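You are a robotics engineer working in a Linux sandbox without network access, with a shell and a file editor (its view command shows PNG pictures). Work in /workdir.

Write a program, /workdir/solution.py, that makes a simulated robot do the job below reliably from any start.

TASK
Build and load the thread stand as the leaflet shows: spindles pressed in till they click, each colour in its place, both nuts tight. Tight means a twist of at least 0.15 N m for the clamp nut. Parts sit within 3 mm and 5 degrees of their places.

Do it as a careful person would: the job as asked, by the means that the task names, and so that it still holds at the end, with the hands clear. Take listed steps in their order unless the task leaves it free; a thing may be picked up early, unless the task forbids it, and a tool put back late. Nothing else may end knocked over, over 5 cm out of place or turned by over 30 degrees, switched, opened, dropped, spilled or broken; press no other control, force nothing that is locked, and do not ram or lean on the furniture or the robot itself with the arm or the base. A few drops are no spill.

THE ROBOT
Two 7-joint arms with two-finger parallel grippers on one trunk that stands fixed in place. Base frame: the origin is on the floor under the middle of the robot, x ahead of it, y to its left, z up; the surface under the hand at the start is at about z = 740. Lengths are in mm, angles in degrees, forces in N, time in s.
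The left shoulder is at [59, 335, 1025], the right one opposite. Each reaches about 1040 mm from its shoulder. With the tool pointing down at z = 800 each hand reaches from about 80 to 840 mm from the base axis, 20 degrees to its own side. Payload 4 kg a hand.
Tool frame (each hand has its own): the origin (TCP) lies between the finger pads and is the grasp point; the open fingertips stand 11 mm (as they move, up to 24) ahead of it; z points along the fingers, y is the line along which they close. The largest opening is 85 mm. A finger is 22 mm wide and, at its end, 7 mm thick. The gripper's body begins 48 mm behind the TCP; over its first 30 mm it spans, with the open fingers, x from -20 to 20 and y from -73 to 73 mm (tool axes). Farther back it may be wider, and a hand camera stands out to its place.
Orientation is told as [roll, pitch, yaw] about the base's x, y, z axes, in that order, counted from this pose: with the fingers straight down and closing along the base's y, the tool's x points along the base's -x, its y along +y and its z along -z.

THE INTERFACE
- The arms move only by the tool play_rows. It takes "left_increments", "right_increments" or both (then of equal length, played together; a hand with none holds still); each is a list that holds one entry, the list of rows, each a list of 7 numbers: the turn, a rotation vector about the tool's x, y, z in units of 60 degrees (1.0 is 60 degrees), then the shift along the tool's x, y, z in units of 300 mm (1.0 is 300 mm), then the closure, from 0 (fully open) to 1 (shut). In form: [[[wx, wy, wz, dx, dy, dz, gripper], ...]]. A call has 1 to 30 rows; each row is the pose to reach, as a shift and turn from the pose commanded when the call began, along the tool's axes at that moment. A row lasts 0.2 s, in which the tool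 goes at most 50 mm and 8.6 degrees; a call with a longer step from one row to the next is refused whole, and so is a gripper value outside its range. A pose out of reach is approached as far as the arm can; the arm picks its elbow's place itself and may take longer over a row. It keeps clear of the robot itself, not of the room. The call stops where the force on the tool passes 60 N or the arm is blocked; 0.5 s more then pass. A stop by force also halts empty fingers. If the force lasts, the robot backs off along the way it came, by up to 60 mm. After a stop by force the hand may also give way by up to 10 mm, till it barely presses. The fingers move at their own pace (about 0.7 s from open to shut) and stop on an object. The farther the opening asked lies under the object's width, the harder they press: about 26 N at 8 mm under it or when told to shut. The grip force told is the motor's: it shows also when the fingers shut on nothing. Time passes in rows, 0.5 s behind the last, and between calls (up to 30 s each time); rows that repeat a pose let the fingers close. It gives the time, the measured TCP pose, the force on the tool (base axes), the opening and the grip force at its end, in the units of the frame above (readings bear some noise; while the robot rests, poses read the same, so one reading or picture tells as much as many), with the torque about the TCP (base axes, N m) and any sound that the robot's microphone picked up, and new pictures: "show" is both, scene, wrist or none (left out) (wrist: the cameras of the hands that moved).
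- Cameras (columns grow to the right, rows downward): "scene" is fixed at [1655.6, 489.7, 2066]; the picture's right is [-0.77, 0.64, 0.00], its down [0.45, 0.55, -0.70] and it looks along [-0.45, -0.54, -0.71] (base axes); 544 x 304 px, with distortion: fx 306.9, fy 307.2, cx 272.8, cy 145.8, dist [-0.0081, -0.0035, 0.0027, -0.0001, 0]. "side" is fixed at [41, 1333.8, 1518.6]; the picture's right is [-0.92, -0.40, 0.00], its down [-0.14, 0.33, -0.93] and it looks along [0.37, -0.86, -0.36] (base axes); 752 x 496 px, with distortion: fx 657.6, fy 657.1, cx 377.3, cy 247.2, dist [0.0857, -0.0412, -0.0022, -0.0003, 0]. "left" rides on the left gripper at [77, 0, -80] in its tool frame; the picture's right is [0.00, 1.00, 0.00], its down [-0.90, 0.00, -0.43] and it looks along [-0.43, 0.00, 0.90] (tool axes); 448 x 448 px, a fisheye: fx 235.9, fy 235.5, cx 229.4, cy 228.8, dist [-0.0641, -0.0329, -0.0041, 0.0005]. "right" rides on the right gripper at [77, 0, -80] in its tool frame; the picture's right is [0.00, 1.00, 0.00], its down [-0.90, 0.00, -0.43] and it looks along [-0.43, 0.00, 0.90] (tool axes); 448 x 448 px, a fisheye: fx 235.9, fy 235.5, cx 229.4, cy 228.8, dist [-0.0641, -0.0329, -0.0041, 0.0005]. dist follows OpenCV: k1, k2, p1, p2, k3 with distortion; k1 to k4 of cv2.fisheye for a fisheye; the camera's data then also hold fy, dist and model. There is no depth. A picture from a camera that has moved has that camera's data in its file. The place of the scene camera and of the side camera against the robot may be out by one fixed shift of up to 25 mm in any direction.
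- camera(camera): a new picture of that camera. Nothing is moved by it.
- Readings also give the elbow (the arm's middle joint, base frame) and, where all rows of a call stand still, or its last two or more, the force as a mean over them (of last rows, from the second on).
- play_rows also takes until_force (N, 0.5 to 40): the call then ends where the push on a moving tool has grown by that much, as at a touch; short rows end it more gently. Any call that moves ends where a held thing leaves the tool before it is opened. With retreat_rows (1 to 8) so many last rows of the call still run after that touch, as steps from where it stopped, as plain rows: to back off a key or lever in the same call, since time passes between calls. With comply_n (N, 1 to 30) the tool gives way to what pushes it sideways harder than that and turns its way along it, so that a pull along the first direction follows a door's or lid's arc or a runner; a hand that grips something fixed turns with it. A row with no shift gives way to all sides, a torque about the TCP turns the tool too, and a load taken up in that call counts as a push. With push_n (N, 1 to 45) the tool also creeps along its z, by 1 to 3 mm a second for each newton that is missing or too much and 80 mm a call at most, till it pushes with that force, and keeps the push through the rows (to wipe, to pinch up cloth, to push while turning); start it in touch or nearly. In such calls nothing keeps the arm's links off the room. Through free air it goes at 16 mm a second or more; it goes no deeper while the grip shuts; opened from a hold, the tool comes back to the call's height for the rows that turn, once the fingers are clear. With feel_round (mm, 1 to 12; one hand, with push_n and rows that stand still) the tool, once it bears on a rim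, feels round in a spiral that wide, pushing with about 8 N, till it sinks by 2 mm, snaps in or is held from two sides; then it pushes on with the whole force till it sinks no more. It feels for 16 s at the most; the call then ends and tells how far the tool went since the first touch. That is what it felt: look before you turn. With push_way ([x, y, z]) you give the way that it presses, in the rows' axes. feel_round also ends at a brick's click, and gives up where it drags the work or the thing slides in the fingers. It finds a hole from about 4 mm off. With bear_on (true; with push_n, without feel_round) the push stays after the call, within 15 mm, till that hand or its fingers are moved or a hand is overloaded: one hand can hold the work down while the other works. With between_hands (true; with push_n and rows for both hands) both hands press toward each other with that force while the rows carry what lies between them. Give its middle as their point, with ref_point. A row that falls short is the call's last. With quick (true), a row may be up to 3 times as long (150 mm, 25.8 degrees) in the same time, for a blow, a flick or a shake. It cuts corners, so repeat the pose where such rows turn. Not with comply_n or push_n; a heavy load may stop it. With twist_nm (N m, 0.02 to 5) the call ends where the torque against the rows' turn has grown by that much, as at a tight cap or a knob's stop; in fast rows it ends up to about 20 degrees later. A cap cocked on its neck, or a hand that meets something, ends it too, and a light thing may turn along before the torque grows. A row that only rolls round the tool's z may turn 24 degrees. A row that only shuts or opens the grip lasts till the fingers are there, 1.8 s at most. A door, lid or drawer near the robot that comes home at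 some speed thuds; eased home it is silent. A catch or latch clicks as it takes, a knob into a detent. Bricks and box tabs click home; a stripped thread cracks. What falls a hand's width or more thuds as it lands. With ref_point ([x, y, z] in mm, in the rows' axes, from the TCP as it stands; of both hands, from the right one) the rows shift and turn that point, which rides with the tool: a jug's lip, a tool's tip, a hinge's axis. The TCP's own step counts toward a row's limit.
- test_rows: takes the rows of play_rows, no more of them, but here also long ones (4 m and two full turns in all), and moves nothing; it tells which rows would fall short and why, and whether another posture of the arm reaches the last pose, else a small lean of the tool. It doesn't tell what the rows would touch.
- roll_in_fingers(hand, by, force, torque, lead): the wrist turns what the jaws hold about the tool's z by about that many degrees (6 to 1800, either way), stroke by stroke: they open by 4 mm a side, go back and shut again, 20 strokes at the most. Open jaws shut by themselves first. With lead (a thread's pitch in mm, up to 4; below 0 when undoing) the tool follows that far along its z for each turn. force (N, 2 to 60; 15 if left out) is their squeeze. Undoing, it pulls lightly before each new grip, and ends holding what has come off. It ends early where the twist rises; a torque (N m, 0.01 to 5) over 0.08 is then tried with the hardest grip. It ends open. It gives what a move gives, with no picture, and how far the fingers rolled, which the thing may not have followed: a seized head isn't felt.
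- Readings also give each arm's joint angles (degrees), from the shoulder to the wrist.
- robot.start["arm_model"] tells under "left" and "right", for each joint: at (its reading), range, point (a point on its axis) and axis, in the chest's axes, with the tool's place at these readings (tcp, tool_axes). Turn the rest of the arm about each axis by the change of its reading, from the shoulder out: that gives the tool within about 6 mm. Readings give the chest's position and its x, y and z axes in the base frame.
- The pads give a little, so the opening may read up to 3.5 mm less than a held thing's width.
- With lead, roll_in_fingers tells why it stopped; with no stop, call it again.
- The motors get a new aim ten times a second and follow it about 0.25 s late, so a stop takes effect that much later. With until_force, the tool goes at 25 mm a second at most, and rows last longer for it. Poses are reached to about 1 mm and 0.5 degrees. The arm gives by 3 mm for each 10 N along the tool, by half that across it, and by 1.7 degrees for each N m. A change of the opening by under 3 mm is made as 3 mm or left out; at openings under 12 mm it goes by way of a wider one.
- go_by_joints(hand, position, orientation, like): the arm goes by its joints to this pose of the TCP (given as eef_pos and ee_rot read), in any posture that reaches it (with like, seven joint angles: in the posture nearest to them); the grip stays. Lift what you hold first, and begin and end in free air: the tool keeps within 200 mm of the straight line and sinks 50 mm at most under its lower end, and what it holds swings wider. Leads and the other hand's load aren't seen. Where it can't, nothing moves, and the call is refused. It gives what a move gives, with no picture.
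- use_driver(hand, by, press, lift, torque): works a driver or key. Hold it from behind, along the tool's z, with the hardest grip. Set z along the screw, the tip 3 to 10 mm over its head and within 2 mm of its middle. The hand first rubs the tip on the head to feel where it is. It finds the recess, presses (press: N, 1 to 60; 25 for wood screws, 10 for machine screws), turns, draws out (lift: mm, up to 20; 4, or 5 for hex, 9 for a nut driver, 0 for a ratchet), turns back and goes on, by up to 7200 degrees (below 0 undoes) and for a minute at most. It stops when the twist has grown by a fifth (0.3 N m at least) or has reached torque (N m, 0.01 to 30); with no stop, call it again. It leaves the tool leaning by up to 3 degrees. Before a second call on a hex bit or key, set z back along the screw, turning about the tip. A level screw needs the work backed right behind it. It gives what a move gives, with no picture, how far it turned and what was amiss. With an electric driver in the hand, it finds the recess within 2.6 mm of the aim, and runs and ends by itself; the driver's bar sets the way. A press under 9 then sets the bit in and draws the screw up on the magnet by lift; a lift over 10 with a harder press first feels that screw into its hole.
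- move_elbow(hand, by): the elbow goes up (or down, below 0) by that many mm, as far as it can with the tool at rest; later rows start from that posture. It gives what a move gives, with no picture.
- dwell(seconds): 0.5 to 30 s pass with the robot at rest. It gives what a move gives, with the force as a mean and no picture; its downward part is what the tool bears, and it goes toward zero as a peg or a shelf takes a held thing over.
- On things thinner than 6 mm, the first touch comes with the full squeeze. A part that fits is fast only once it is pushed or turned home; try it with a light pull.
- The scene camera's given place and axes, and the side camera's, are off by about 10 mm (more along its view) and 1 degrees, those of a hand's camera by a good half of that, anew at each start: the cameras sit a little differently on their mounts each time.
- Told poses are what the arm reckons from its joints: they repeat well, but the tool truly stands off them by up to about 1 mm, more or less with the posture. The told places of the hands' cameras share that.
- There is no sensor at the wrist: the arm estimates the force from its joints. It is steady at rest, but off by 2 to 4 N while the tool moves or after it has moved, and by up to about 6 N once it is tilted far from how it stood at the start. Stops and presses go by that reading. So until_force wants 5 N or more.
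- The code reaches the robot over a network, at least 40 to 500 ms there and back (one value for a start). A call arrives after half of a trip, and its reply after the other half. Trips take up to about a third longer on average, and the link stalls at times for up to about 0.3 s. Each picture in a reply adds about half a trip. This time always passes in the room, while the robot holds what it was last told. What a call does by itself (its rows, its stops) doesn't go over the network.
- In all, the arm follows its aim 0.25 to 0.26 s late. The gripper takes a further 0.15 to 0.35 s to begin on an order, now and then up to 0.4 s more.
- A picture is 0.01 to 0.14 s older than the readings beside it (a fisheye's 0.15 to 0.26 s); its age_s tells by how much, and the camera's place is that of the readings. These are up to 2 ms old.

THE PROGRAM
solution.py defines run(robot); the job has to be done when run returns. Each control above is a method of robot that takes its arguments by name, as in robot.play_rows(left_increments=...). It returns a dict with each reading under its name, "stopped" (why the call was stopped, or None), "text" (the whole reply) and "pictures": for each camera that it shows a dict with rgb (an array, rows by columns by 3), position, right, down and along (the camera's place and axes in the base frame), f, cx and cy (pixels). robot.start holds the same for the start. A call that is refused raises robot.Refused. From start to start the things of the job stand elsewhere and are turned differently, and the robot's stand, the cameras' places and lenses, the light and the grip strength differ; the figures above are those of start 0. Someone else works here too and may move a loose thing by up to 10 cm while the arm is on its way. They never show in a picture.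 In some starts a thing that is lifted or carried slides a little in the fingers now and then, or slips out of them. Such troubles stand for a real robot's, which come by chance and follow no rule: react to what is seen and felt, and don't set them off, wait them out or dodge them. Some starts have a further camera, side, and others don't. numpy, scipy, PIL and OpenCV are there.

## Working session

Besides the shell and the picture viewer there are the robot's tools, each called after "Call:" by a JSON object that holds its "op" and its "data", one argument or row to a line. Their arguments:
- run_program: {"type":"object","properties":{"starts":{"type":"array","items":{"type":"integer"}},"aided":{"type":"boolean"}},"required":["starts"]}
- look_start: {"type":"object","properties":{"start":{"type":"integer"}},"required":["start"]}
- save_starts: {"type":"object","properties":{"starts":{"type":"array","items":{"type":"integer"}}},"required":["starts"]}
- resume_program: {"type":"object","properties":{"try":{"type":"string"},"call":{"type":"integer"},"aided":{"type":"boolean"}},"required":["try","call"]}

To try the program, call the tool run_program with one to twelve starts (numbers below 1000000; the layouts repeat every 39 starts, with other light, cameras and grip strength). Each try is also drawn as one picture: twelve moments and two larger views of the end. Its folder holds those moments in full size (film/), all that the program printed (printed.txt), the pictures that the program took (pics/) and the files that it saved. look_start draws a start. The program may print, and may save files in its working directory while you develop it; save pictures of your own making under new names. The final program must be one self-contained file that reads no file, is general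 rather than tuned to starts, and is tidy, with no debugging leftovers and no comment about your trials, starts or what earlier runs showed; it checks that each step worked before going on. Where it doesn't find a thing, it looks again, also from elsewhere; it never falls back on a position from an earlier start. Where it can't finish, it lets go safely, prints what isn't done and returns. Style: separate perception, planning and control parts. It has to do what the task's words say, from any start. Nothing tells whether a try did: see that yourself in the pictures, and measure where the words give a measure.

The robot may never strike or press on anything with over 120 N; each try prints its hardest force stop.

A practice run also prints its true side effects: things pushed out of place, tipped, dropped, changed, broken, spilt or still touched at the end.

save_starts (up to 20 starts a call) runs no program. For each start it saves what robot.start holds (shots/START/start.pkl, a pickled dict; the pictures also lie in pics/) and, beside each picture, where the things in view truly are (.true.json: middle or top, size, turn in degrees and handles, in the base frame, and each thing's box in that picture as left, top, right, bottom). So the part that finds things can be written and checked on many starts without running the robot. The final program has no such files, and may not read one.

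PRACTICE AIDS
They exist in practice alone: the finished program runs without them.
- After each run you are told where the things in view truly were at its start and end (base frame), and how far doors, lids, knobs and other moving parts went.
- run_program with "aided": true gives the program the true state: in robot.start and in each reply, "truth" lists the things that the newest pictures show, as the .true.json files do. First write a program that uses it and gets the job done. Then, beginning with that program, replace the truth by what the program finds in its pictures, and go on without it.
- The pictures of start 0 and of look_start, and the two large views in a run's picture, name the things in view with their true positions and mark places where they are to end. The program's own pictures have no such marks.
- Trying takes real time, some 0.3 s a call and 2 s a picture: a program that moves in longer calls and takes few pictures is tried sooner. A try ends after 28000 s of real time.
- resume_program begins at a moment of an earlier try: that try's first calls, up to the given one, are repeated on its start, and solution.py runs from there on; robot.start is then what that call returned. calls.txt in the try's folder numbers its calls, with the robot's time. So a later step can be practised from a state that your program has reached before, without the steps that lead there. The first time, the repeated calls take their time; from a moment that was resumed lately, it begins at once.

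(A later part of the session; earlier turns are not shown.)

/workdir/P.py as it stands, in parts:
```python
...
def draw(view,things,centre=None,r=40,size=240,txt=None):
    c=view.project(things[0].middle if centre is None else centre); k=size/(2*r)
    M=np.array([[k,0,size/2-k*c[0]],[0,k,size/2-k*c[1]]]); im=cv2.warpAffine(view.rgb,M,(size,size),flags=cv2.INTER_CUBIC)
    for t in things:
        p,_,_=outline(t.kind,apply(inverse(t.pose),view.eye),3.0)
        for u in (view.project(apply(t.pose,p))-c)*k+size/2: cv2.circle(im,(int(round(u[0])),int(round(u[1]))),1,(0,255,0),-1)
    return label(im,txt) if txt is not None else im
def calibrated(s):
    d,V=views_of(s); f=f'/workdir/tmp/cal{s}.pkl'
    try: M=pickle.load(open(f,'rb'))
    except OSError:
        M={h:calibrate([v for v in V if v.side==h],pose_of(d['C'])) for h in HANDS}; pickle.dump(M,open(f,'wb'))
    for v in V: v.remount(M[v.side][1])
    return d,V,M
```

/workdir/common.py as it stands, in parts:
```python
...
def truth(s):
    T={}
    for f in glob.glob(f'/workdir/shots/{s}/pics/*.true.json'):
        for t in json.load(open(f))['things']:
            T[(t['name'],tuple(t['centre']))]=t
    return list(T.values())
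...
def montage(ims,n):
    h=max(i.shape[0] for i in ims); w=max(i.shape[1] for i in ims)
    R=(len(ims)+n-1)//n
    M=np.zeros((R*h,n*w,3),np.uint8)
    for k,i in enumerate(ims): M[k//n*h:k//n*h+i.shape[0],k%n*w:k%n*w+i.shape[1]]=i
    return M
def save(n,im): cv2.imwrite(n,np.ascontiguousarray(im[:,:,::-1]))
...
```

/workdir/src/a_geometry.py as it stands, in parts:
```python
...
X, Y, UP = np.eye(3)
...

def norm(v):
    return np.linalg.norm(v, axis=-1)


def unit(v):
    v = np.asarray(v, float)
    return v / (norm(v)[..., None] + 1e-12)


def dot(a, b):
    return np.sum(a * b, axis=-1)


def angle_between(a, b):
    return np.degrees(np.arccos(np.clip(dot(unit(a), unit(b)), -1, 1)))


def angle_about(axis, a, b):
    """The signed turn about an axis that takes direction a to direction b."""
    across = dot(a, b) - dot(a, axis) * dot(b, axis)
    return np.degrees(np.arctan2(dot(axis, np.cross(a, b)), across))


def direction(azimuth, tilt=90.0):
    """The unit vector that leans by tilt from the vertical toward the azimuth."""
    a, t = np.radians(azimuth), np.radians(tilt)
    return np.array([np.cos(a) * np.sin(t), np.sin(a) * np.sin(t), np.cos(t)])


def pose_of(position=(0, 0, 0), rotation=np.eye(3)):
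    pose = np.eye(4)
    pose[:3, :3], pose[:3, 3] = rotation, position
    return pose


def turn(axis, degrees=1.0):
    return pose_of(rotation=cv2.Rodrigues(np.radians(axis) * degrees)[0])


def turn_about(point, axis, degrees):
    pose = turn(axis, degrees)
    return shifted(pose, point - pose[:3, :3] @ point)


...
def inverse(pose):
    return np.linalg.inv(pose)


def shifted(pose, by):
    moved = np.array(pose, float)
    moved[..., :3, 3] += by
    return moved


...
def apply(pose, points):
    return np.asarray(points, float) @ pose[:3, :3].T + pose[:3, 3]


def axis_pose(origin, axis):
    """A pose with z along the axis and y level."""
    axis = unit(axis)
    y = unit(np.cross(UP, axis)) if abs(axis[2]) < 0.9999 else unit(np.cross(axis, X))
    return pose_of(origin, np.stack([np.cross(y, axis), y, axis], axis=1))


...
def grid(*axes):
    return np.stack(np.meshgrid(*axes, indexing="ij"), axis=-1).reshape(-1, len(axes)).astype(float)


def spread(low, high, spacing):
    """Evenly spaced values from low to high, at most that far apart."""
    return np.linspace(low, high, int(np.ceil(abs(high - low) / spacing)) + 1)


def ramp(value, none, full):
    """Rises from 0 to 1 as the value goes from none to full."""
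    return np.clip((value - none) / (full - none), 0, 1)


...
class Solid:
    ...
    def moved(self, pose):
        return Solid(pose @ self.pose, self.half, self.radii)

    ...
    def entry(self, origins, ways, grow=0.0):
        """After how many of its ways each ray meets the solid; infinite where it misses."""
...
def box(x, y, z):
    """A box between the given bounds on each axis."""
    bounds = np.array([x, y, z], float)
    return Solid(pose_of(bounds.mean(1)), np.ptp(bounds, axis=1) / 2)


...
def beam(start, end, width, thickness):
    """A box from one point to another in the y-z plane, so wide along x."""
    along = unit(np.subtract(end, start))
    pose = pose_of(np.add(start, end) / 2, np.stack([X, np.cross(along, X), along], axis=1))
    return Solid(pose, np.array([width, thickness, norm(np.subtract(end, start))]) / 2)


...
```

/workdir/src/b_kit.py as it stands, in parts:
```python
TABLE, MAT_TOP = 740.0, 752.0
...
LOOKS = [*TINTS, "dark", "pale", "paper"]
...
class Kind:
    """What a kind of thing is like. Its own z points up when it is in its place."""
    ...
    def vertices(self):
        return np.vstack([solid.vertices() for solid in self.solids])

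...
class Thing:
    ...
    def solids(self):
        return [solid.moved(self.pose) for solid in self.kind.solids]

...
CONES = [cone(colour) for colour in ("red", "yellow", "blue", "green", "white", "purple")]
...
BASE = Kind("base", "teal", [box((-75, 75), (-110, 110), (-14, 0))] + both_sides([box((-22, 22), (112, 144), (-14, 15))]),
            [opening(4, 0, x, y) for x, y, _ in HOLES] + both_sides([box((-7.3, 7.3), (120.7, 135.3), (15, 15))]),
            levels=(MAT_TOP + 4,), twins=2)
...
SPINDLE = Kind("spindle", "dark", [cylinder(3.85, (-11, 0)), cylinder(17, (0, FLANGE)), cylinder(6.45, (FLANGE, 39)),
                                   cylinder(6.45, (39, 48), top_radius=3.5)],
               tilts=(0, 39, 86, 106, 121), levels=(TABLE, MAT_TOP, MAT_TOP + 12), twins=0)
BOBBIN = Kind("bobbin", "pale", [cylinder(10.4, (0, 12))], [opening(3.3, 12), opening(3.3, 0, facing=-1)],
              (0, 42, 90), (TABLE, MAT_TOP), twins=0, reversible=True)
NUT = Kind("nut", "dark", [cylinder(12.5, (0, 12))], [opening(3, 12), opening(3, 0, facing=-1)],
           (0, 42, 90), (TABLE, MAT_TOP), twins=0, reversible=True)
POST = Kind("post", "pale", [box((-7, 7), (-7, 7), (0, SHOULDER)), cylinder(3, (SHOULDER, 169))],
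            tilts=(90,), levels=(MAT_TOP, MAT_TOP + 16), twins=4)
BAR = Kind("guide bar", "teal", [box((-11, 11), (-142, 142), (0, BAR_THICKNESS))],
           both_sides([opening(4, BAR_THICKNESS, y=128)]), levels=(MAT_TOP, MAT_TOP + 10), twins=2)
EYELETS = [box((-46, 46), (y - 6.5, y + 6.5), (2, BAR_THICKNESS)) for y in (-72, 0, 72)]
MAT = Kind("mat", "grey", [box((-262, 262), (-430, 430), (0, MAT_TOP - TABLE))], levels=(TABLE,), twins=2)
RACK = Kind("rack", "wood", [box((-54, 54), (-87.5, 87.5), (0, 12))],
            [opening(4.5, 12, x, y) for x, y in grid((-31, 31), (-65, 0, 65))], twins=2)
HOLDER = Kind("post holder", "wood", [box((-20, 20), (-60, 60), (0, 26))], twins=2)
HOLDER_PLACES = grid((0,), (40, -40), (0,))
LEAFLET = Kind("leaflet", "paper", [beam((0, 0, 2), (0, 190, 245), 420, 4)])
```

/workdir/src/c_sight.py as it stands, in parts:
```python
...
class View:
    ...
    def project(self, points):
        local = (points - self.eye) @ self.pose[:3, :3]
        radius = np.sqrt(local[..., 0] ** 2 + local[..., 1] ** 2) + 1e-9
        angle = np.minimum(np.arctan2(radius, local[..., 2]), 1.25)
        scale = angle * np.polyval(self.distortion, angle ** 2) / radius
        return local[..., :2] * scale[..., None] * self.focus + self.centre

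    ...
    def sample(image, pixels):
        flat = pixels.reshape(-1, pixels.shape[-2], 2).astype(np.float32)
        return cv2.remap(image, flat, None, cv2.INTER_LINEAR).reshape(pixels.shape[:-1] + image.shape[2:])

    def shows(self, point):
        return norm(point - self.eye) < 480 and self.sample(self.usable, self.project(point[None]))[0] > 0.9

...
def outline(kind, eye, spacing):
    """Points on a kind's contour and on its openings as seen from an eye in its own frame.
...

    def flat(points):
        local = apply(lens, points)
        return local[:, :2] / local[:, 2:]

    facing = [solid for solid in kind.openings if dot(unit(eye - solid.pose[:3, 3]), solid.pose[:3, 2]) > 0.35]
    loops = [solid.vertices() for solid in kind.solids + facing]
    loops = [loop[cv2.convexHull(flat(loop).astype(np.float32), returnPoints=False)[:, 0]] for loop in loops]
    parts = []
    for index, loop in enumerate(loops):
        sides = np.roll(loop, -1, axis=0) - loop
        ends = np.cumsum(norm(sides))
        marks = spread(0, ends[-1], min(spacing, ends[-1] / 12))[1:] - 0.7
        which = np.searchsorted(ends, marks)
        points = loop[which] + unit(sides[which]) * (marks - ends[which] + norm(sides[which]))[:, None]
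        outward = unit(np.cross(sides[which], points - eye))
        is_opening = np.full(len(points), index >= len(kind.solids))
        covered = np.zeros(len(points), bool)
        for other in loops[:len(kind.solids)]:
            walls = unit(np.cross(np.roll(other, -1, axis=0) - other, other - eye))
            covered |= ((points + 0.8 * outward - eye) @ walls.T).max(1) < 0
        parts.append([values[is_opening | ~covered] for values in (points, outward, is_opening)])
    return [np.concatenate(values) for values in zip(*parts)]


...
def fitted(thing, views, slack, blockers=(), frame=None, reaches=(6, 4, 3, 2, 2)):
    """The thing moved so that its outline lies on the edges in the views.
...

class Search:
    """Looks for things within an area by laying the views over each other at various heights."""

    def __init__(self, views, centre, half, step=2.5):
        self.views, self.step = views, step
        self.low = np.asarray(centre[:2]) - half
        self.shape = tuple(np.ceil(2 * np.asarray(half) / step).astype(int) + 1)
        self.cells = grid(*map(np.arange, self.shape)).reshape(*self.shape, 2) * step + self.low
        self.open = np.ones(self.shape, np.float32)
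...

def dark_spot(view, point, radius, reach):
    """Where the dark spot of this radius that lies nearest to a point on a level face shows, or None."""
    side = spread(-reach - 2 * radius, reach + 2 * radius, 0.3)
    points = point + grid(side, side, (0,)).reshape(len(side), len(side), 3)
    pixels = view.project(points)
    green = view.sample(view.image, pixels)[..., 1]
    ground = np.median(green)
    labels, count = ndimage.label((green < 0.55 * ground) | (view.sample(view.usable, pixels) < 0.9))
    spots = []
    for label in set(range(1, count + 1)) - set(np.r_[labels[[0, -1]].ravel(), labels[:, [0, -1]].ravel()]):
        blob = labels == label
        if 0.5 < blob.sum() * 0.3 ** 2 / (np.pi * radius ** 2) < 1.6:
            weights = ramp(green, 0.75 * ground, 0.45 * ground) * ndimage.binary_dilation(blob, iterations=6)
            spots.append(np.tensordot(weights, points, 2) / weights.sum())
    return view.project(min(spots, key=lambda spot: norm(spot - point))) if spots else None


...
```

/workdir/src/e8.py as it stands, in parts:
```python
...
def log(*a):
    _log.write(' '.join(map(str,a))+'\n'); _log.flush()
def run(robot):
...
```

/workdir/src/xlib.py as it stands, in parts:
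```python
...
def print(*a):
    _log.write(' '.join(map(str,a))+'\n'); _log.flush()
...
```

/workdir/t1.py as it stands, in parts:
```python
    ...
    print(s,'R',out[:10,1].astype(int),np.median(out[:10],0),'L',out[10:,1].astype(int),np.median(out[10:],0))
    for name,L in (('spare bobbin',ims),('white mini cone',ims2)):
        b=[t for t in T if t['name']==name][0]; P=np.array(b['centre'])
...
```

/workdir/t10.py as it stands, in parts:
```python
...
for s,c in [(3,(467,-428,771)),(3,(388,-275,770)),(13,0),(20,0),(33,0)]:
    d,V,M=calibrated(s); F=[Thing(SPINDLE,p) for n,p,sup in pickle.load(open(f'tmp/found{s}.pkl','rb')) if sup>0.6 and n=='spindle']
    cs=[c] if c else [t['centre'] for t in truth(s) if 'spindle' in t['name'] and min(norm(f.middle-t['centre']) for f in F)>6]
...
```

View /workdir/v/a.png

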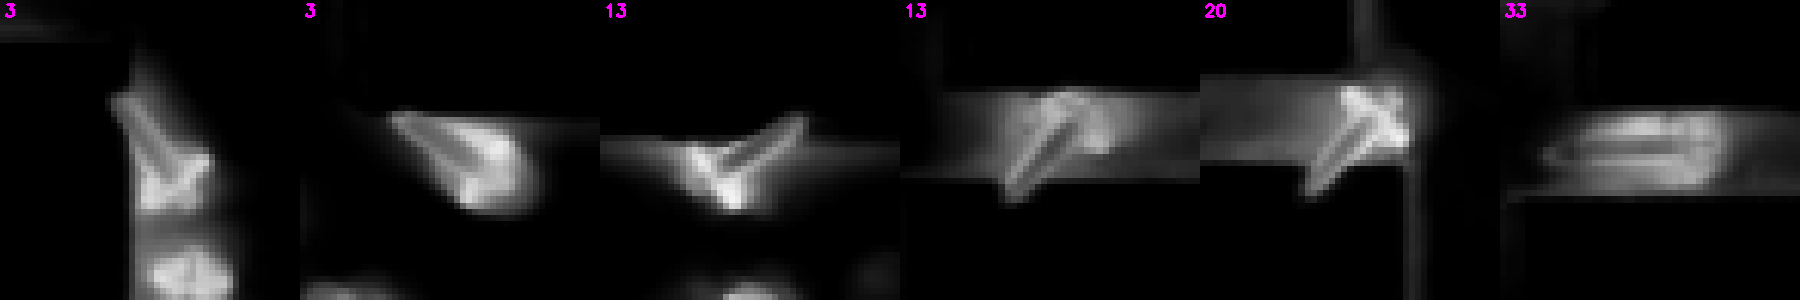

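```bash
cd /workdir && python3 - <<'E'
p='src/c_sight.py'; s=open(p).read()
i=s.index('class Search:'); j=s.index('def dark_spot')
s=s[:i]+'''def resting(kind, tilt, azimuth, level=0.0):
    """The pose in which a kind rests on a level with its middle over the origin."""
    pose = turn(UP, azimuth) @ turn(Y, tilt)
    return shifted(pose, (level - apply(pose, kind.vertices)[:, 2].min()) * UP - apply(pose, kind.middle) * (1, 1, 0))


def edge_field(view, lens, size, scale):
    """The view's edges on a square that faces it, as complex numbers along the way it gets brighter."""
    side = (np.arange(size) - size // 2) * scale
    pixels = view.project(apply(lens, grid(side, side, (0,))).reshape(size, size, 3))
    patch = cv2.GaussianBlur(np.log(view.sample(view.image, pixels) + 0.1), (0, 0), 0.6)
    slopes = np.gradient(patch, axis=0) + 1j * np.gradient(patch, axis=1)
    steepest = np.take_along_axis(slopes, np.abs(slopes).argmax(2)[..., None], 2)[..., 0]
    strength = ramp(np.abs(steepest), 0.015, 0.07) * (view.sample(view.usable, pixels) > 0.9)
    return strength, steepest / (np.abs(steepest) + 1e-9)


def guesses(kind, views, places, count=3):
    """The few stances, at any of the places on the table, whose outlines lie best on the views' edges."""
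    size, scale = 128, 1.4
    spin = np.clip(700 / norm(np.ptp(kind.vertices, axis=0)), 10, 22)
    stances = [resting(kind, tilt, azimuth) for tilt in kind.tilts
               for azimuth in (spread(0, 360, spin)[1:] if tilt else [0])]
    shifts = np.vstack([places + level * UP for level in kind.levels])
    centre, scores = shifts.mean(0), np.zeros((len(stances), len(shifts)))
    for view in views:
        lens = axis_pose(centre + 15 * UP, view.eye - centre)
        strength, way = edge_field(view, lens, size, scale)
        signed, unsigned = (ndimage.gaussian_filter(strength * way ** k, 0.8).astype(np.complex64).ravel() for k in (1, 2))
        offsets = np.round((shifts - centre) @ lens[:3, :2] / scale).astype(int) @ (size, 1)
        for stance, score in zip(stances, scores):
            pose = shifted(stance, centre)
            points, outward, is_opening = outline(kind, apply(inverse(pose), view.eye), 5.0)
            cells = (np.round(apply(inverse(lens) @ pose, points)[:, :2] / scale).astype(int) + size // 2) @ (size, 1)
            normals = (outward @ pose[:3, :3].T @ lens[:3, :2] @ (1, -1j)).astype(np.complex64)
            share = 0.6 * (is_opening | (kind.look == "dark")).astype(np.float32)
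            cells = cells[:, None] + offsets
            agreement = (share * normals) @ signed.take(cells, mode="clip") + ((1 - share) * normals ** 2) @ unsigned.take(cells, mode="clip")
            score += agreement.real / len(points) / len(views)
    chosen = []
    for index in np.argsort(-scores.max(1)):
        thing = Thing(kind, shifted(stances[index], shifts[scores[index].argmax()]), scores[index].max())
        if len(chosen) < count and all(angle_between(thing.pose[:3, 2], other.pose[:3, 2]) > 22 for other in chosen):
            chosen.append(thing)
    return chosen


def settled(thing, views, blockers=()):
    """A loose thing fitted to the views; one that stands nearly upright is taken to stand quite so."""
    if thing.tilt > 1:
        thing = fitted(thing, views, (8, 8, 6, 15, 15, 15), blockers)
    if thing.kind.reversible and thing.tilt > 90:
        thing.pose = turn_about(thing.middle, thing.pose[:3, 0], 180) @ thing.pose
    if thing.tilt < 7:
        thing.pose = turn_about(thing.middle, unit(np.cross(thing.pose[:3, 2], UP)), thing.tilt) @ thing.pose
        thing = fitted(thing, views, (8, 8, 4, 0.05, 0.05, 3), blockers)
    return thing


def nearest_views(views, point, count):
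    return sorted((view for view in views if view.shows(point)), key=lambda view: norm(view.eye - point))[:count]


class Search:
    """Looks for things within an area by laying the views over each other at various heights."""

    def __init__(self, views, centre, half, step=2.5):
        self.views, self.step = views, step
        shape = np.ceil(2 * np.asarray(half) / step).astype(int) + 1
        self.cells = grid(*map(np.arange, shape), (0,)).reshape(*shape, 3) * step + np.r_[centre[:2] - half, 0]
        self.open = np.ones(shape, bool)
        self._layers = {}

    def layer(self, look, level):
        """A likeness on a level plane, as a mean over the views that gives near ones more weight."""
        level = 2 * self.step * round(level / (2 * self.step))
        if level not in self._layers:
            points, total = self.cells + level * UP, 0
            for view in self.views:
                weights = np.minimum(300 ** 2 / dot(points - view.eye, points - view.eye), 2).astype(np.float32) ** 2
                total = total + view.sample(view.likeness, view.project(points)) * weights[..., None]
            self._layers[level] = total[..., :-1] / (total[..., -1:] + 0.05)
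        return np.ascontiguousarray(self._layers[level][..., LOOKS.index(look)])

    def rule_out(self, solids):
        """Nothing else is looked for under or over these solids."""
        for solid in solids:
            near = norm(self.cells[..., :2] - solid.pose[:2, 3]) < norm(solid.half) + 6
            self.open[near] &= np.isinf(solid.entry(self.cells[near] + 2000 * UP, -UP, grow=4.0))

    def flat_thing(self, kind, blockers=()):
        """Where the footprint of a kind that rests in only one way stands out best, fitted to the views."""
        size = norm(np.ptp(kind.vertices, axis=0))
        half, options = int(size / 2 / self.step) + 6, []
        for azimuth in spread(0, 360 / kind.twins if kind.tilts[0] == 0 else 360, max(2, 150 * self.step / size))[1:]:
            stance = resting(kind, kind.tilts[0], azimuth)
            inside = np.zeros((2 * half + 1,) * 2, np.uint8)
            for solid in kind.solids:
                corners = apply(stance, solid.vertices())[:, 1::-1] / self.step + half
                cv2.fillConvexPoly(inside, cv2.convexHull(np.round(16 * corners).astype(np.int32)), 1, shift=4)
            rim = inside - cv2.erode(inside, np.ones((7, 7)))
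            around = cv2.dilate(inside, np.ones((7, 7))) - inside
            for level in kind.levels:
                layer = self.layer(kind.look, level + apply(stance, kind.solids[0].vertices())[:, 2].max())
                score = cv2.filter2D(layer, -1, rim / rim.sum() - around / around.sum(), borderType=cv2.BORDER_CONSTANT) * self.open
                options.append((score.max(), shifted(stance, self.cells.reshape(-1, 3)[score.argmax()] + level * UP)))
        thing = Thing(kind, max(options, key=lambda option: option[0])[1])
        return fitted(thing, self.views, (8, 8, 0.5 if len(kind.levels) == 1 else 5, 0.05, 0.05, 3), blockers, reaches=(8, 6, 4, 3, 2, 2))

    def blobs(self, kind, count):
        """The places where a small patch with the kind's look stands out most."""
        def patches(layer, width):
            disc = cv2.getStructuringElement(cv2.MORPH_ELLIPSE, (2 * int(0.9 * width / self.step) + 1,) * 2)
            return cv2.GaussianBlur(cv2.morphologyEx(layer, cv2.MORPH_TOPHAT, disc), (0, 0), width / 5 / self.step)

        width, height = np.ptp(kind.vertices, axis=0)[[0, 2]]
        score = patches(self.layer(kind.look, MAT_TOP + min(width, height) / 2), width)
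        for hole in kind.openings[:1]:
            score += 0.7 * patches(self.layer("dark", MAT_TOP + height), 2 * hole.half[0])
        peaks = (score == ndimage.maximum_filter(score, 9)) & (score > 0.05) & self.open
        return self.cells[peaks][np.argsort(-score[peaks])[:count]]

    def loose_things(self, kind, count, blockers=()):
        """Up to so many things of a kind that may lie in any way, the surest first."""
        found, was_open = [], self.open.copy()
        for blob in self.blobs(kind, 2 * count + 8):
            views = nearest_views(self.views, blob + MAT_TOP * UP, 4)
            places = self.cells[self.open & (norm(self.cells - blob) < 0.3 * norm(np.ptp(kind.vertices, axis=0)))]
            if len(views) < 2 or len(places) < 9:
                continue
            tries = guesses(kind, views, places)
            fits = [settled(Thing(kind, guess.pose), views, blockers) for guess in tries]
            for f, g in zip(fits, tries): f.score = g.support
            found.append(max(fits, key=lambda thing: thing.support))
            if found[-1].support > 0.62:
                self.rule_out(found[-1].solids)
        self.open = was_open
        return sorted(found, key=lambda thing: -thing.support)


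'''+s[j:]
open(p,'w').write(s)
p='src/b_kit.py'; s=open(p).read()
s=s.replace('LEAFLET = Kind("leaflet", "paper", [beam((0, 0, 2), (0, 190, 245), 420, 4)])','LEAFLET = Kind("leaflet", "paper", [box((-97, 97), (-210, 210), (0, 2))], twins=2)\nLEAFLET_BOARD = beam((0, -97, 2), (0, 97, 250), 420, 4).moved(turn(UP, -90))')
open(p,'w').write(s)
E
cat > t6.py <<'E'
from P import *
def tr(T,kind):
    n={'spindle':'cone spindle','bobbin':'spare bobbin','nut':'clamp nut','guide bar':'thread guide bar'}.get(kind.name,kind.name.replace('cone','mini cone'))
    return [t for t in T if t['name']==n]
res={}
for s in map(int,sys.argv[1:]):
    d,V,M=calibrated(s); C=d['C']; t=time.time(); T=truth(s)
    S=Search(V,C+[60,0,0],np.array((340,620)),5.0); fix=[]
    for kind in (BASE,MAT,RACK,HOLDER,LEAFLET):
        fix.append(S.flat_thing(kind))
    print(s,'fixtures',round(time.time()-t,1),[(f.pose[:2,3]-C[:2]).round(1).tolist()+[round(float(f.support),2)] for f in fix]); t=time.time()
    S=Search(V,C+[10,0,0],np.array((260,590)),2.5); S.rule_out(fix[4].solids+fix[3].solids)
    block=fix[3].solids+[LEAFLET_BOARD.moved(pose_of(fix[4].pose[:3,3]))]+fix[0].solids+[b.moved(shifted(fix[3].pose,fix[3].pose[:3,:3]@p)) for p in HOLDER_PLACES for b in POST.solids]
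    res[s]=[]; ok=[]
    for kind,n in [(BAR,1)]+[(c,1) for c in CONES if c.look!='pale']+[(CONES[4],1),(SPINDLE,6),(NUT,2),(BOBBIN,1)]:
        t1=time.time(); F=[S.flat_thing(BAR)] if kind is BAR else S.loose_things(kind,n,block); o=[]
        for k,f in enumerate(F[:n+2]):
            q=tr(T,kind); e=''
            if q:
                b=min(q,key=lambda t:norm(f.middle-t['centre'])); er=norm(f.middle-b['centre']); e='e%.1f t%+.0f'%(er,f.tilt-b['tilt']) if er<30 else 'FALSE'+str((f.middle-C).round().astype(int).tolist()).replace(' ','')
            else: e=str((f.middle-C).round().astype(int).tolist()).replace(' ','')+' t%.0f'%f.tilt
            o.append(('|' if k==n else '')+'%.2f/%.2f %s'%(f.support,getattr(f,'score',0),e))
        for f in F[:n]:
            if f.support>0.55: S.rule_out(f.solids+([e.moved(f.pose) for e in EYELETS] if kind is BAR else [])); block+=f.solids; res[s].append((f.kind.name,f.pose,f.support))
        if kind in CONES and kind.look!='pale' or kind is BAR: ok.append(o[0] if o else 'NONE')
        else: print('  ',kind.name[:5],'; '.join(o),'(%.0fs)'%(time.time()-t1))
    print('   bar+cones','; '.join(ok),'time',round(time.time()-t,1))
    pickle.dump(res[s],open(f'tmp/found{s}.pkl','wb'))
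E
(python3 t6.py 3 5 20 > tmp/o1 2>&1 & python3 t6.py 6 13 33 > tmp/o2 2>&1; wait); cat tmp/o1 tmp/o2
```

```text
Still running in the background as job /tmp/bash_jobs.1000/829543671f49 (pid 3443).
```

```bash
cd /workdir && cat tmp/o1 tmp/o2; top -bn1 | head -12; pkill -f t6.py
```

```text
top - 14:46:49 up  2:34,  0 users,  load average: 3.76, 3.39, 2.23
Tasks: 84 total, 3 running, 81 sleep, 0 d-sleep, 0 stopped, 0 zombie
%Cpu(s): 97.7 us,  0.0 sy,  0.0 ni,  0.0 id,  0.0 wa,  0.0 hi,  0.0 si,  2.3 st 
MiB Mem :   3984.7 total,   2825.8 free,   1059.3 used,    320.7 buff/cache     
MiB Swap:      0.0 total,      0.0 free,      0.0 used.   2925.5 avail Mem 

  PID USER      PR  NI    VIRT    RES    SHR S  %CPU  %MEM     TIME+ COMMAND
 3449 agent     20   0  905732 439996  58464 R 101.3  10.8   9:37.08 python3.13
 3448 agent     20   0  906120 440368  58464 R  96.5  10.8   9:37.95 python3.13
    1 root      10 -10   65712  13504  10036 S   0.0   0.3   0:28.02 process_a+
    2 root      20   0       0      0      0 S   0.0   0.0   0:00.00 kthreadd
    3 root      20   0       0      0      0 S   0.0   0.0   0:00.00 pool_work+
```

```bash
cd /workdir && cat > t10.py <<'E'
from P import *
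import cProfile,pstats
d,V,M=calibrated(3); c=np.array((467,-428,771.)); S=Search(V,c,np.array((60,60)),2.5)
for v in V: v.likeness
cProfile.run('F=S.loose_things(SPINDLE,-3)','tmp/prof'); print([(f.middle,f.support) for f in F])
pstats.Stats('tmp/prof').sort_stats('tottime').print_stats(8)
E
OMP_NUM_THREADS=1 timeout 100 python3 t10.py | tail -22;  timeout 100 python3 t10.py | tail -22 | head -12
```

```text
[(array([ 398.29, -443.69,  764.5 ]), np.float64(0.8956670189603786)), (array([ 467.73, -428.61,  771.21]), np.float64(0.7121925760608471))]
Sat Dec 26 14:47:03 2026    tmp/prof

         3705843 function calls (3705779 primitive calls) in 3.251 seconds

   Ordered by: internal time
   List reduced from 238 to 8 due to restriction <8>

   ncalls  tottime  percall  cumtime  percall filename:lineno(function)
     1280    0.423    0.000    2.848    0.002 <string>:421(outline)
    66077    0.132    0.000    0.132    0.000 {method 'reduce' of 'numpy.ufunc' objects}
        2    0.118    0.059    2.891    1.445 <string>:521(guesses)


[(array([ 398.29, -443.69,  764.5 ]), np.float64(0.8956670189603786)), (array([ 467.73, -428.61,  771.21]), np.float64(0.7121925760608471))]
Sat Dec 26 14:47:09 2026    tmp/prof

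         3705843 function calls (3705779 primitive calls) in 3.100 seconds

   Ordered by: internal time
   List reduced from 238 to 8 due to restriction <8>

   ncalls  tottime  percall  cumtime  percall filename:lineno(function)
     1280    0.400    0.000    2.718    0.002 <string>:421(outline)
```

```bash
cd /workdir && python3 - <<'E'
import glob
p='src/a_geometry.py'; s=open(p).read()
s=s.replace('''def norm(v):
    return np.linalg.norm(v, axis=-1)
''','''def dot(a, b):
    return np.einsum("...i,...i->...", a, b)


def cross(a, b):
    return a[..., [1, 2, 0]] * b[..., [2, 0, 1]] - a[..., [2, 0, 1]] * b[..., [1, 2, 0]]


def norm(v):
    return np.sqrt(dot(v, v))
''')
s=s.replace('''def dot(a, b):
    return np.sum(a * b, axis=-1)


''','')
open(p,'w').write(s)
for p in glob.glob('src/[abcdf]_*.py'):
    s=open(p).read(); open(p,'w').write(s.replace('np.cross(','cross('))
p='src/c_sight.py'; s=open(p).read()
s=s.replace('''    parts = []
    for index, loop in enumerate(loops):
        sides = np.roll(loop, -1, axis=0) - loop
        ends = np.cumsum(norm(sides))
        marks = spread(0, ends[-1], min(spacing, ends[-1] / 12))[1:] - 0.7
        which = np.searchsorted(ends, marks)
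        points = loop[which] + unit(sides[which]) * (marks - ends[which] + norm(sides[which]))[:, None]
        outward = unit(cross(sides[which], points - eye))
        is_opening = np.full(len(points), index >= len(kind.solids))
        covered = np.zeros(len(points), bool)
        for other in loops[:len(kind.solids)]:
            walls = unit(cross(np.roll(other, -1, axis=0) - other, other - eye))
            covered |= ((points + 0.8 * outward - eye) @ walls.T).max(1) < 0
        parts.append([values[is_opening | ~covered] for values in (points, outward, is_opening)])
    return [np.concatenate(values) for values in zip(*parts)]
''','''    parts, walls = [], []
    for index, loop in enumerate(loops):
        sides = np.roll(loop, -1, axis=0) - loop
        ends = np.cumsum(norm(sides))
        walls.append(unit(cross(sides, loop - eye)))
        marks = spread(0, ends[-1], min(spacing, ends[-1] / 12))[1:] - 0.7
        side = np.searchsorted(ends, marks)
        points = loop[side] + sides[side] - unit(sides[side]) * (ends[side] - marks)[:, None]
        parts.append((points, walls[-1][side], np.full(len(side), index >= len(kind.solids))))
    points, outward, is_opening = (np.concatenate(values) for values in zip(*parts))
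    beside = points + 0.8 * outward - eye
    shown = is_opening | np.all([(beside @ wall.T).max(1) > 0 for wall in walls[:len(kind.solids)]], axis=0)
    return points[shown], outward[shown], is_opening[shown]


@lru_cache(maxsize=None)
def round_outline(kind, slant):
    """The outline of a round kind, seen at a slant to its axis from the side of its x."""
    return outline(kind, kind.middle + 300 * direction(0, slant), 5.0)
''')
s=s.replace('''            pose = shifted(stance, centre)
            points, outward, is_opening = outline(kind, apply(inverse(pose), view.eye), 5.0)
''','''            sight = lens[:3, 2] @ stance[:3, :3]
            pose = shifted(stance, centre) @ turn(UP, angle_about(UP, X, sight))
            points, outward, is_opening = round_outline(kind, 3 * round(angle_between(sight, UP) / 3))
''')
s=s.replace('''            agreement = (share * normals) @ signed.take(cells, mode="clip") + ((1 - share) * normals ** 2) @ unsigned.take(cells, mode="clip")
''','''            agreement = dot(share * normals, signed.take(cells, mode="clip")) + dot((1 - share) * normals ** 2, unsigned.take(cells, mode="clip"))
''').replace("cells = cells[:, None] + offsets","cells = cells + offsets[:, None]")
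s=s.replace('''                self.rule_out(found[-1].solids)
''','''                self.rule_out(found[-1].solids)
            if sum(thing.support > 0.8 for thing in found) == count:
                break
''')
open(p,'w').write(s)
E
export OMP_NUM_THREADS=1; timeout 100 python3 t10.py | tail -22 | cut -c1-150; (timeout 280 python3 t6.py 3 5 20 > tmp/o1 2>&1 & timeout 280 python3 t6.py 6 13 33 > tmp/o2 2>&1; wait); cat tmp/o1 tmp/o2
```

```text
[(array([ 398.29, -443.69,  764.5 ]), np.float64(0.8956670189603763)), (array([ 467.73, -428.61,  771.21]), np.float64(0.7121925760608483))]
Sat Dec 26 14:47:40 2026    tmp/prof

         305045 function calls (304981 primitive calls) in 0.563 seconds

   Ordered by: internal time
   List reduced from 239 to 8 due to restriction <8>

   ncalls  tottime  percall  cumtime  percall filename:lineno(function)
    13903    0.089    0.000    0.089    0.000 {built-in method numpy._core._multiarray_umath.c_einsum}
        2    0.067    0.033    0.389    0.195 <string>:529(guesses)
     2320    0.046    0.000    0.046    0.000 {method 'take' of 'numpy.ndarray' objects}
      172    0.025    0.000    0.136    0.001 <string>:425(outline)
     2240    0.023    0.000    0.023    0.000 <string>:30(cross)
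    13903    0.020    0.000    0.120    0.000 <string>:26(dot)
      648    0.017    0.000    0.025    0.000 <string>:375(project)
     3526    0.016    0.000    0.017    0.000 <string>:93(apply)


3 fixtures 3.2 [[-0.0, -0.6, 0.83], [47.4, -0.5, 0.66], [-48.9, -265.8, 0.79], [65.2, -270.9, 0.61], [228.4, 214.6, 0.54]]
   white 0.84/0.39 e0.8 t+0; |0.44/0.32 FALSE[-182,-36,1] (0s)
   spind 0.95/0.79 e0.9 t+0; 0.94/0.71 e1.0 t-1; 0.90/0.61 e0.8 t-1; 0.85/0.61 e0.8 t-0; 0.80/0.69 e0.6 t+0; 0.72/0.54 e1.0 t-0; |0.45/0.43 FALSE[-241,187,21]; 0.42/0.33 FALSE[-222,-284,-7] (5s)
   nut 0.91/0.76 [-197,-174,-11] t0; 0.90/0.78 [-223,-273,-16] t39 (1s)
   bobbi 0.81/0.71 e1.6 t+0; |0.78/0.51 FALSE[-202,-23,-20]; 0.62/0.37 FALSE[-202,42,-21] (1s)
   bar+cones 0.72/0.00 e1.8 t+0; 0.64/0.43 e2.0 t+0; 0.87/0.52 e0.7 t+0; 0.59/0.55 e2.9 t+0; 0.57/0.51 FALSE[46,397,14]; 0.44/0.32 FALSE[-182,-36,1] time 16.8
5 fixtures 3.3 [[0.6, -0.1, 0.83], [48.4, 0.0, 0.67], [-48.4, -265.3, 0.81], [65.8, -270.4, 0.66], [230.1, 215.0, 0.54]]
   white 0.88/0.67 e1.0 t+0 (0s)
   spind 0.95/0.68 e0.7 t-1; 0.95/0.78 e0.9 t-0; 0.94/0.61 e0.6 t-2; 0.92/0.66 e1.7 t-1; 0.85/0.54 e1.3 t-1; 0.76/0.48 e1.1 t-1; |0.44/0.30 FALSE[-134,-105,-1]; 0.44/0.41 FALSE[103,-363,-1] (6s)
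   nut 0.99/0.85 [33,-414,-11] t0; 0.98/0.83 [112,-357,-12] t0 (1s)
   bobbi 0.99/0.25 FALSE[-70,36,-19]; |0.72/0.36 e1.0 t-3; 0.59/0.37 FALSE[-201,45,-21] (1s)
   bar+cones 0.72/0.00 e0.4 t+0; 0.80/0.50 e0.8 t+0; 0.87/0.58 e0.6 t+0; 0.79/0.47 FALSE[81,367,15]; 0.72/0.47 FALSE[-157,280,15]; 0.42/0.21 FALSE[-215,-214,-10] time 16.7
20 fixtures 3.3 [[1.0, 0.7, 0.82], [48.2, 1.1, 0.7], [-47.7, -264.2, 0.77], [66.5, -269.1, 0.66], [228.5, 217.0, 0.55]]
   white 0.43/0.20 FALSE[-187,-42,-11]; |0.40/0.22 FALSE[-171,32,-2]; 0.38/0.19 FALSE[-188,-106,-11] (2s)
   spind 1.00/0.74 e2.1 t+0; 0.96/0.39 e2.0 t-1; 0.92/0.48 e1.4 t-1; 0.91/0.65 e1.7 t-0; 0.90/0.46 e1.9 t-0; 0.85/0.53 e1.9 t+0 (2s)
   nut 0.98/0.82 [-206,-293,-12] t0; 0.60/0.47 [-227,-180,-17] t83; |0.58/0.35 [-134,88,-4] t67; 0.57/0.36 [-136,16,-5] t71 (2s)
   bobbi 0.80/0.67 e0.9 t+0; |0.80/0.30 FALSE[-200,44,-20]; 0.48/0.33 FALSE[-32,-127,-7] (1s)
   bar+cones 0.68/0.00 e0.7 t+0; 0.86/0.50 FALSE[87,189,17]; 0.88/0.53 FALSE[86,344,16]; 0.56/0.47 e1.9 t+0; 0.74/0.51 e1.8 t+1; 0.66/0.45 e1.4 t+0 time 16.4
6 fixtures 3.3 [[-0.2, 0.9, 0.83], [46.6, 0.9, 0.64], [-49.4, -263.8, 0.85], [64.9, -268.6, 0.74], [228.3, 215.7, 0.59]]
   white 0.57/0.21 FALSE[-175,37,3]; |0.45/0.16 FALSE[-231,134,3]; 0.43/0.27 FALSE[-183,-35,2] (2s)
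   spind 0.95/0.43 e1.1 t-0; 0.95/0.73 e1.2 t-0; 0.93/0.71 e0.4 t+0; 0.92/0.67 e1.3 t-0; 0.88/0.71 e1.1 t+0; 0.83/0.59 e0.6 t+0; |0.46/0.28 FALSE[-241,173,20]; 0.36/0.17 FALSE[-235,-170,-3] (3s)
   nut 0.84/0.62 [37,-193,-11] t0; 0.62/0.46 [-227,-173,-16] t90; |0.55/0.30 [-136,108,-7] t70; 0.53/0.39 [-137,16,-6] t74 (3s)
   bobbi 0.80/0.59 e0.4 t+0; |0.76/0.50 FALSE[-201,-22,-19]; 0.55/0.19 FALSE[224,433,-8] (2s)
   bar+cones 0.68/0.00 e2.3 t+0; 0.92/0.47 FALSE[64,420,17]; 0.86/0.53 e0.2 t+0; 0.69/0.37 e0.4 t+0; 0.69/0.52 e0.7 t+0; 0.84/0.61 e1.6 t+1 time 15.1
13 fixtures 3.4 [[0.0, 0.4, 0.74], [47.6, 0.7, 0.72], [-49.5, -264.8, 0.82], [64.4, -269.4, 0.67], [227.3, 215.7, 0.54]]
   white 0.92/0.46 e1.3 t+0 (0s)
   spind 0.95/0.53 e1.4 t-1; 0.95/0.70 e1.5 t-0; 0.95/0.76 e1.3 t-1; 0.94/0.70 e1.0 t-1; 0.85/0.63 e0.9 t-1; 0.74/0.40 e1.0 t+1; |0.52/0.37 FALSE[-165,-369,0]; 0.35/0.33 FALSE[-75,-391,-3] (6s)
   nut 0.96/0.81 [-84,-395,-12] t0; 0.95/0.76 [-175,-366,-12] t0 (1s)
   bobbi 0.76/0.43 e1.1 t-6; |0.66/0.41 FALSE[-200,38,-18]; 0.56/0.38 FALSE[-203,-48,-21] (2s)
   bar+cones 0.69/0.00 e0.9 t+0; 0.72/0.52 FALSE[66,281,16]; 0.80/0.47 e0.9 t+0; 0.65/0.47 FALSE[-121,347,16]; 0.74/0.49 FALSE[-83,274,16]; 0.73/0.47 e1.2 t+0 time 18.2
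33 fixtures 3.3 [[1.2, 0.6, 0.78], [48.4, -0.0, 0.73], [-48.0, -264.8, 0.82], [66.2, -269.9, 0.61], [228.9, 215.6, 0.57]]
   white 0.93/0.70 e1.2 t+0 (0s)
   spind 0.93/0.77 e0.9 t-1; 0.91/0.57 e1.1 t-0; 0.90/0.46 e1.4 t+0; 0.86/0.57 e1.9 t-1; 0.86/0.43 e1.2 t+0; 0.59/0.35 e2.0 t+1; |0.39/0.43 FALSE[84,-393,-1]; 0.38/0.30 FALSE[-223,-185,-4] (6s)
   nut 0.99/0.84 [93,-388,-11] t0; 0.67/0.48 [-230,-184,-17] t88; |0.58/0.38 [-134,-87,-2] t73; 0.57/0.38 [-135,17,-4] t71 (3s)
   bobbi 0.82/0.66 e2.0 t+0; |0.77/0.47 FALSE[-200,44,-20]; 0.51/0.30 FALSE[67,134,-20] (1s)
   bar+cones 0.69/0.00 e2.5 t+0; 0.78/0.59 e1.2 t+0; 0.82/0.50 e1.1 t+0; 0.74/0.45 e1.0 t+0; 0.74/0.53 e1.3 t+0; 0.73/0.49 e1.1 t+0 time 18.1
```

```bash
cd /workdir && cat > t11.py <<'E'
from P import *
ims=[]
for s in (3,6,5,20):
    d,V,M=calibrated(s)
    for t in [t for t in truth(s) if 'mini' in t['name']][::2]:
        k=[c for c in CONES if c.name.split()[0]==t['name'].split()[0]][0]; c=np.array(t['centre'])
        near=nearest_views(V,c,4); g=guesses(k,near,grid(np.arange(-5,6,2.5),np.arange(-5,6,2.5),(0,))+c*[1,1,0])[0]; f=settled(Thing(k,g.pose),near)
        for v in near[:2]: ims.append(draw(v,[f],r=int(12000/norm(v.eye-c)),size=320,txt='%d %.2f %s'%(s,f.support,(f.middle-c).round(1))))
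save('v/a.png',montage(ims,6))
E
OMP_NUM_THREADS=1 python3 t11.py
```

```text
(no output)
```

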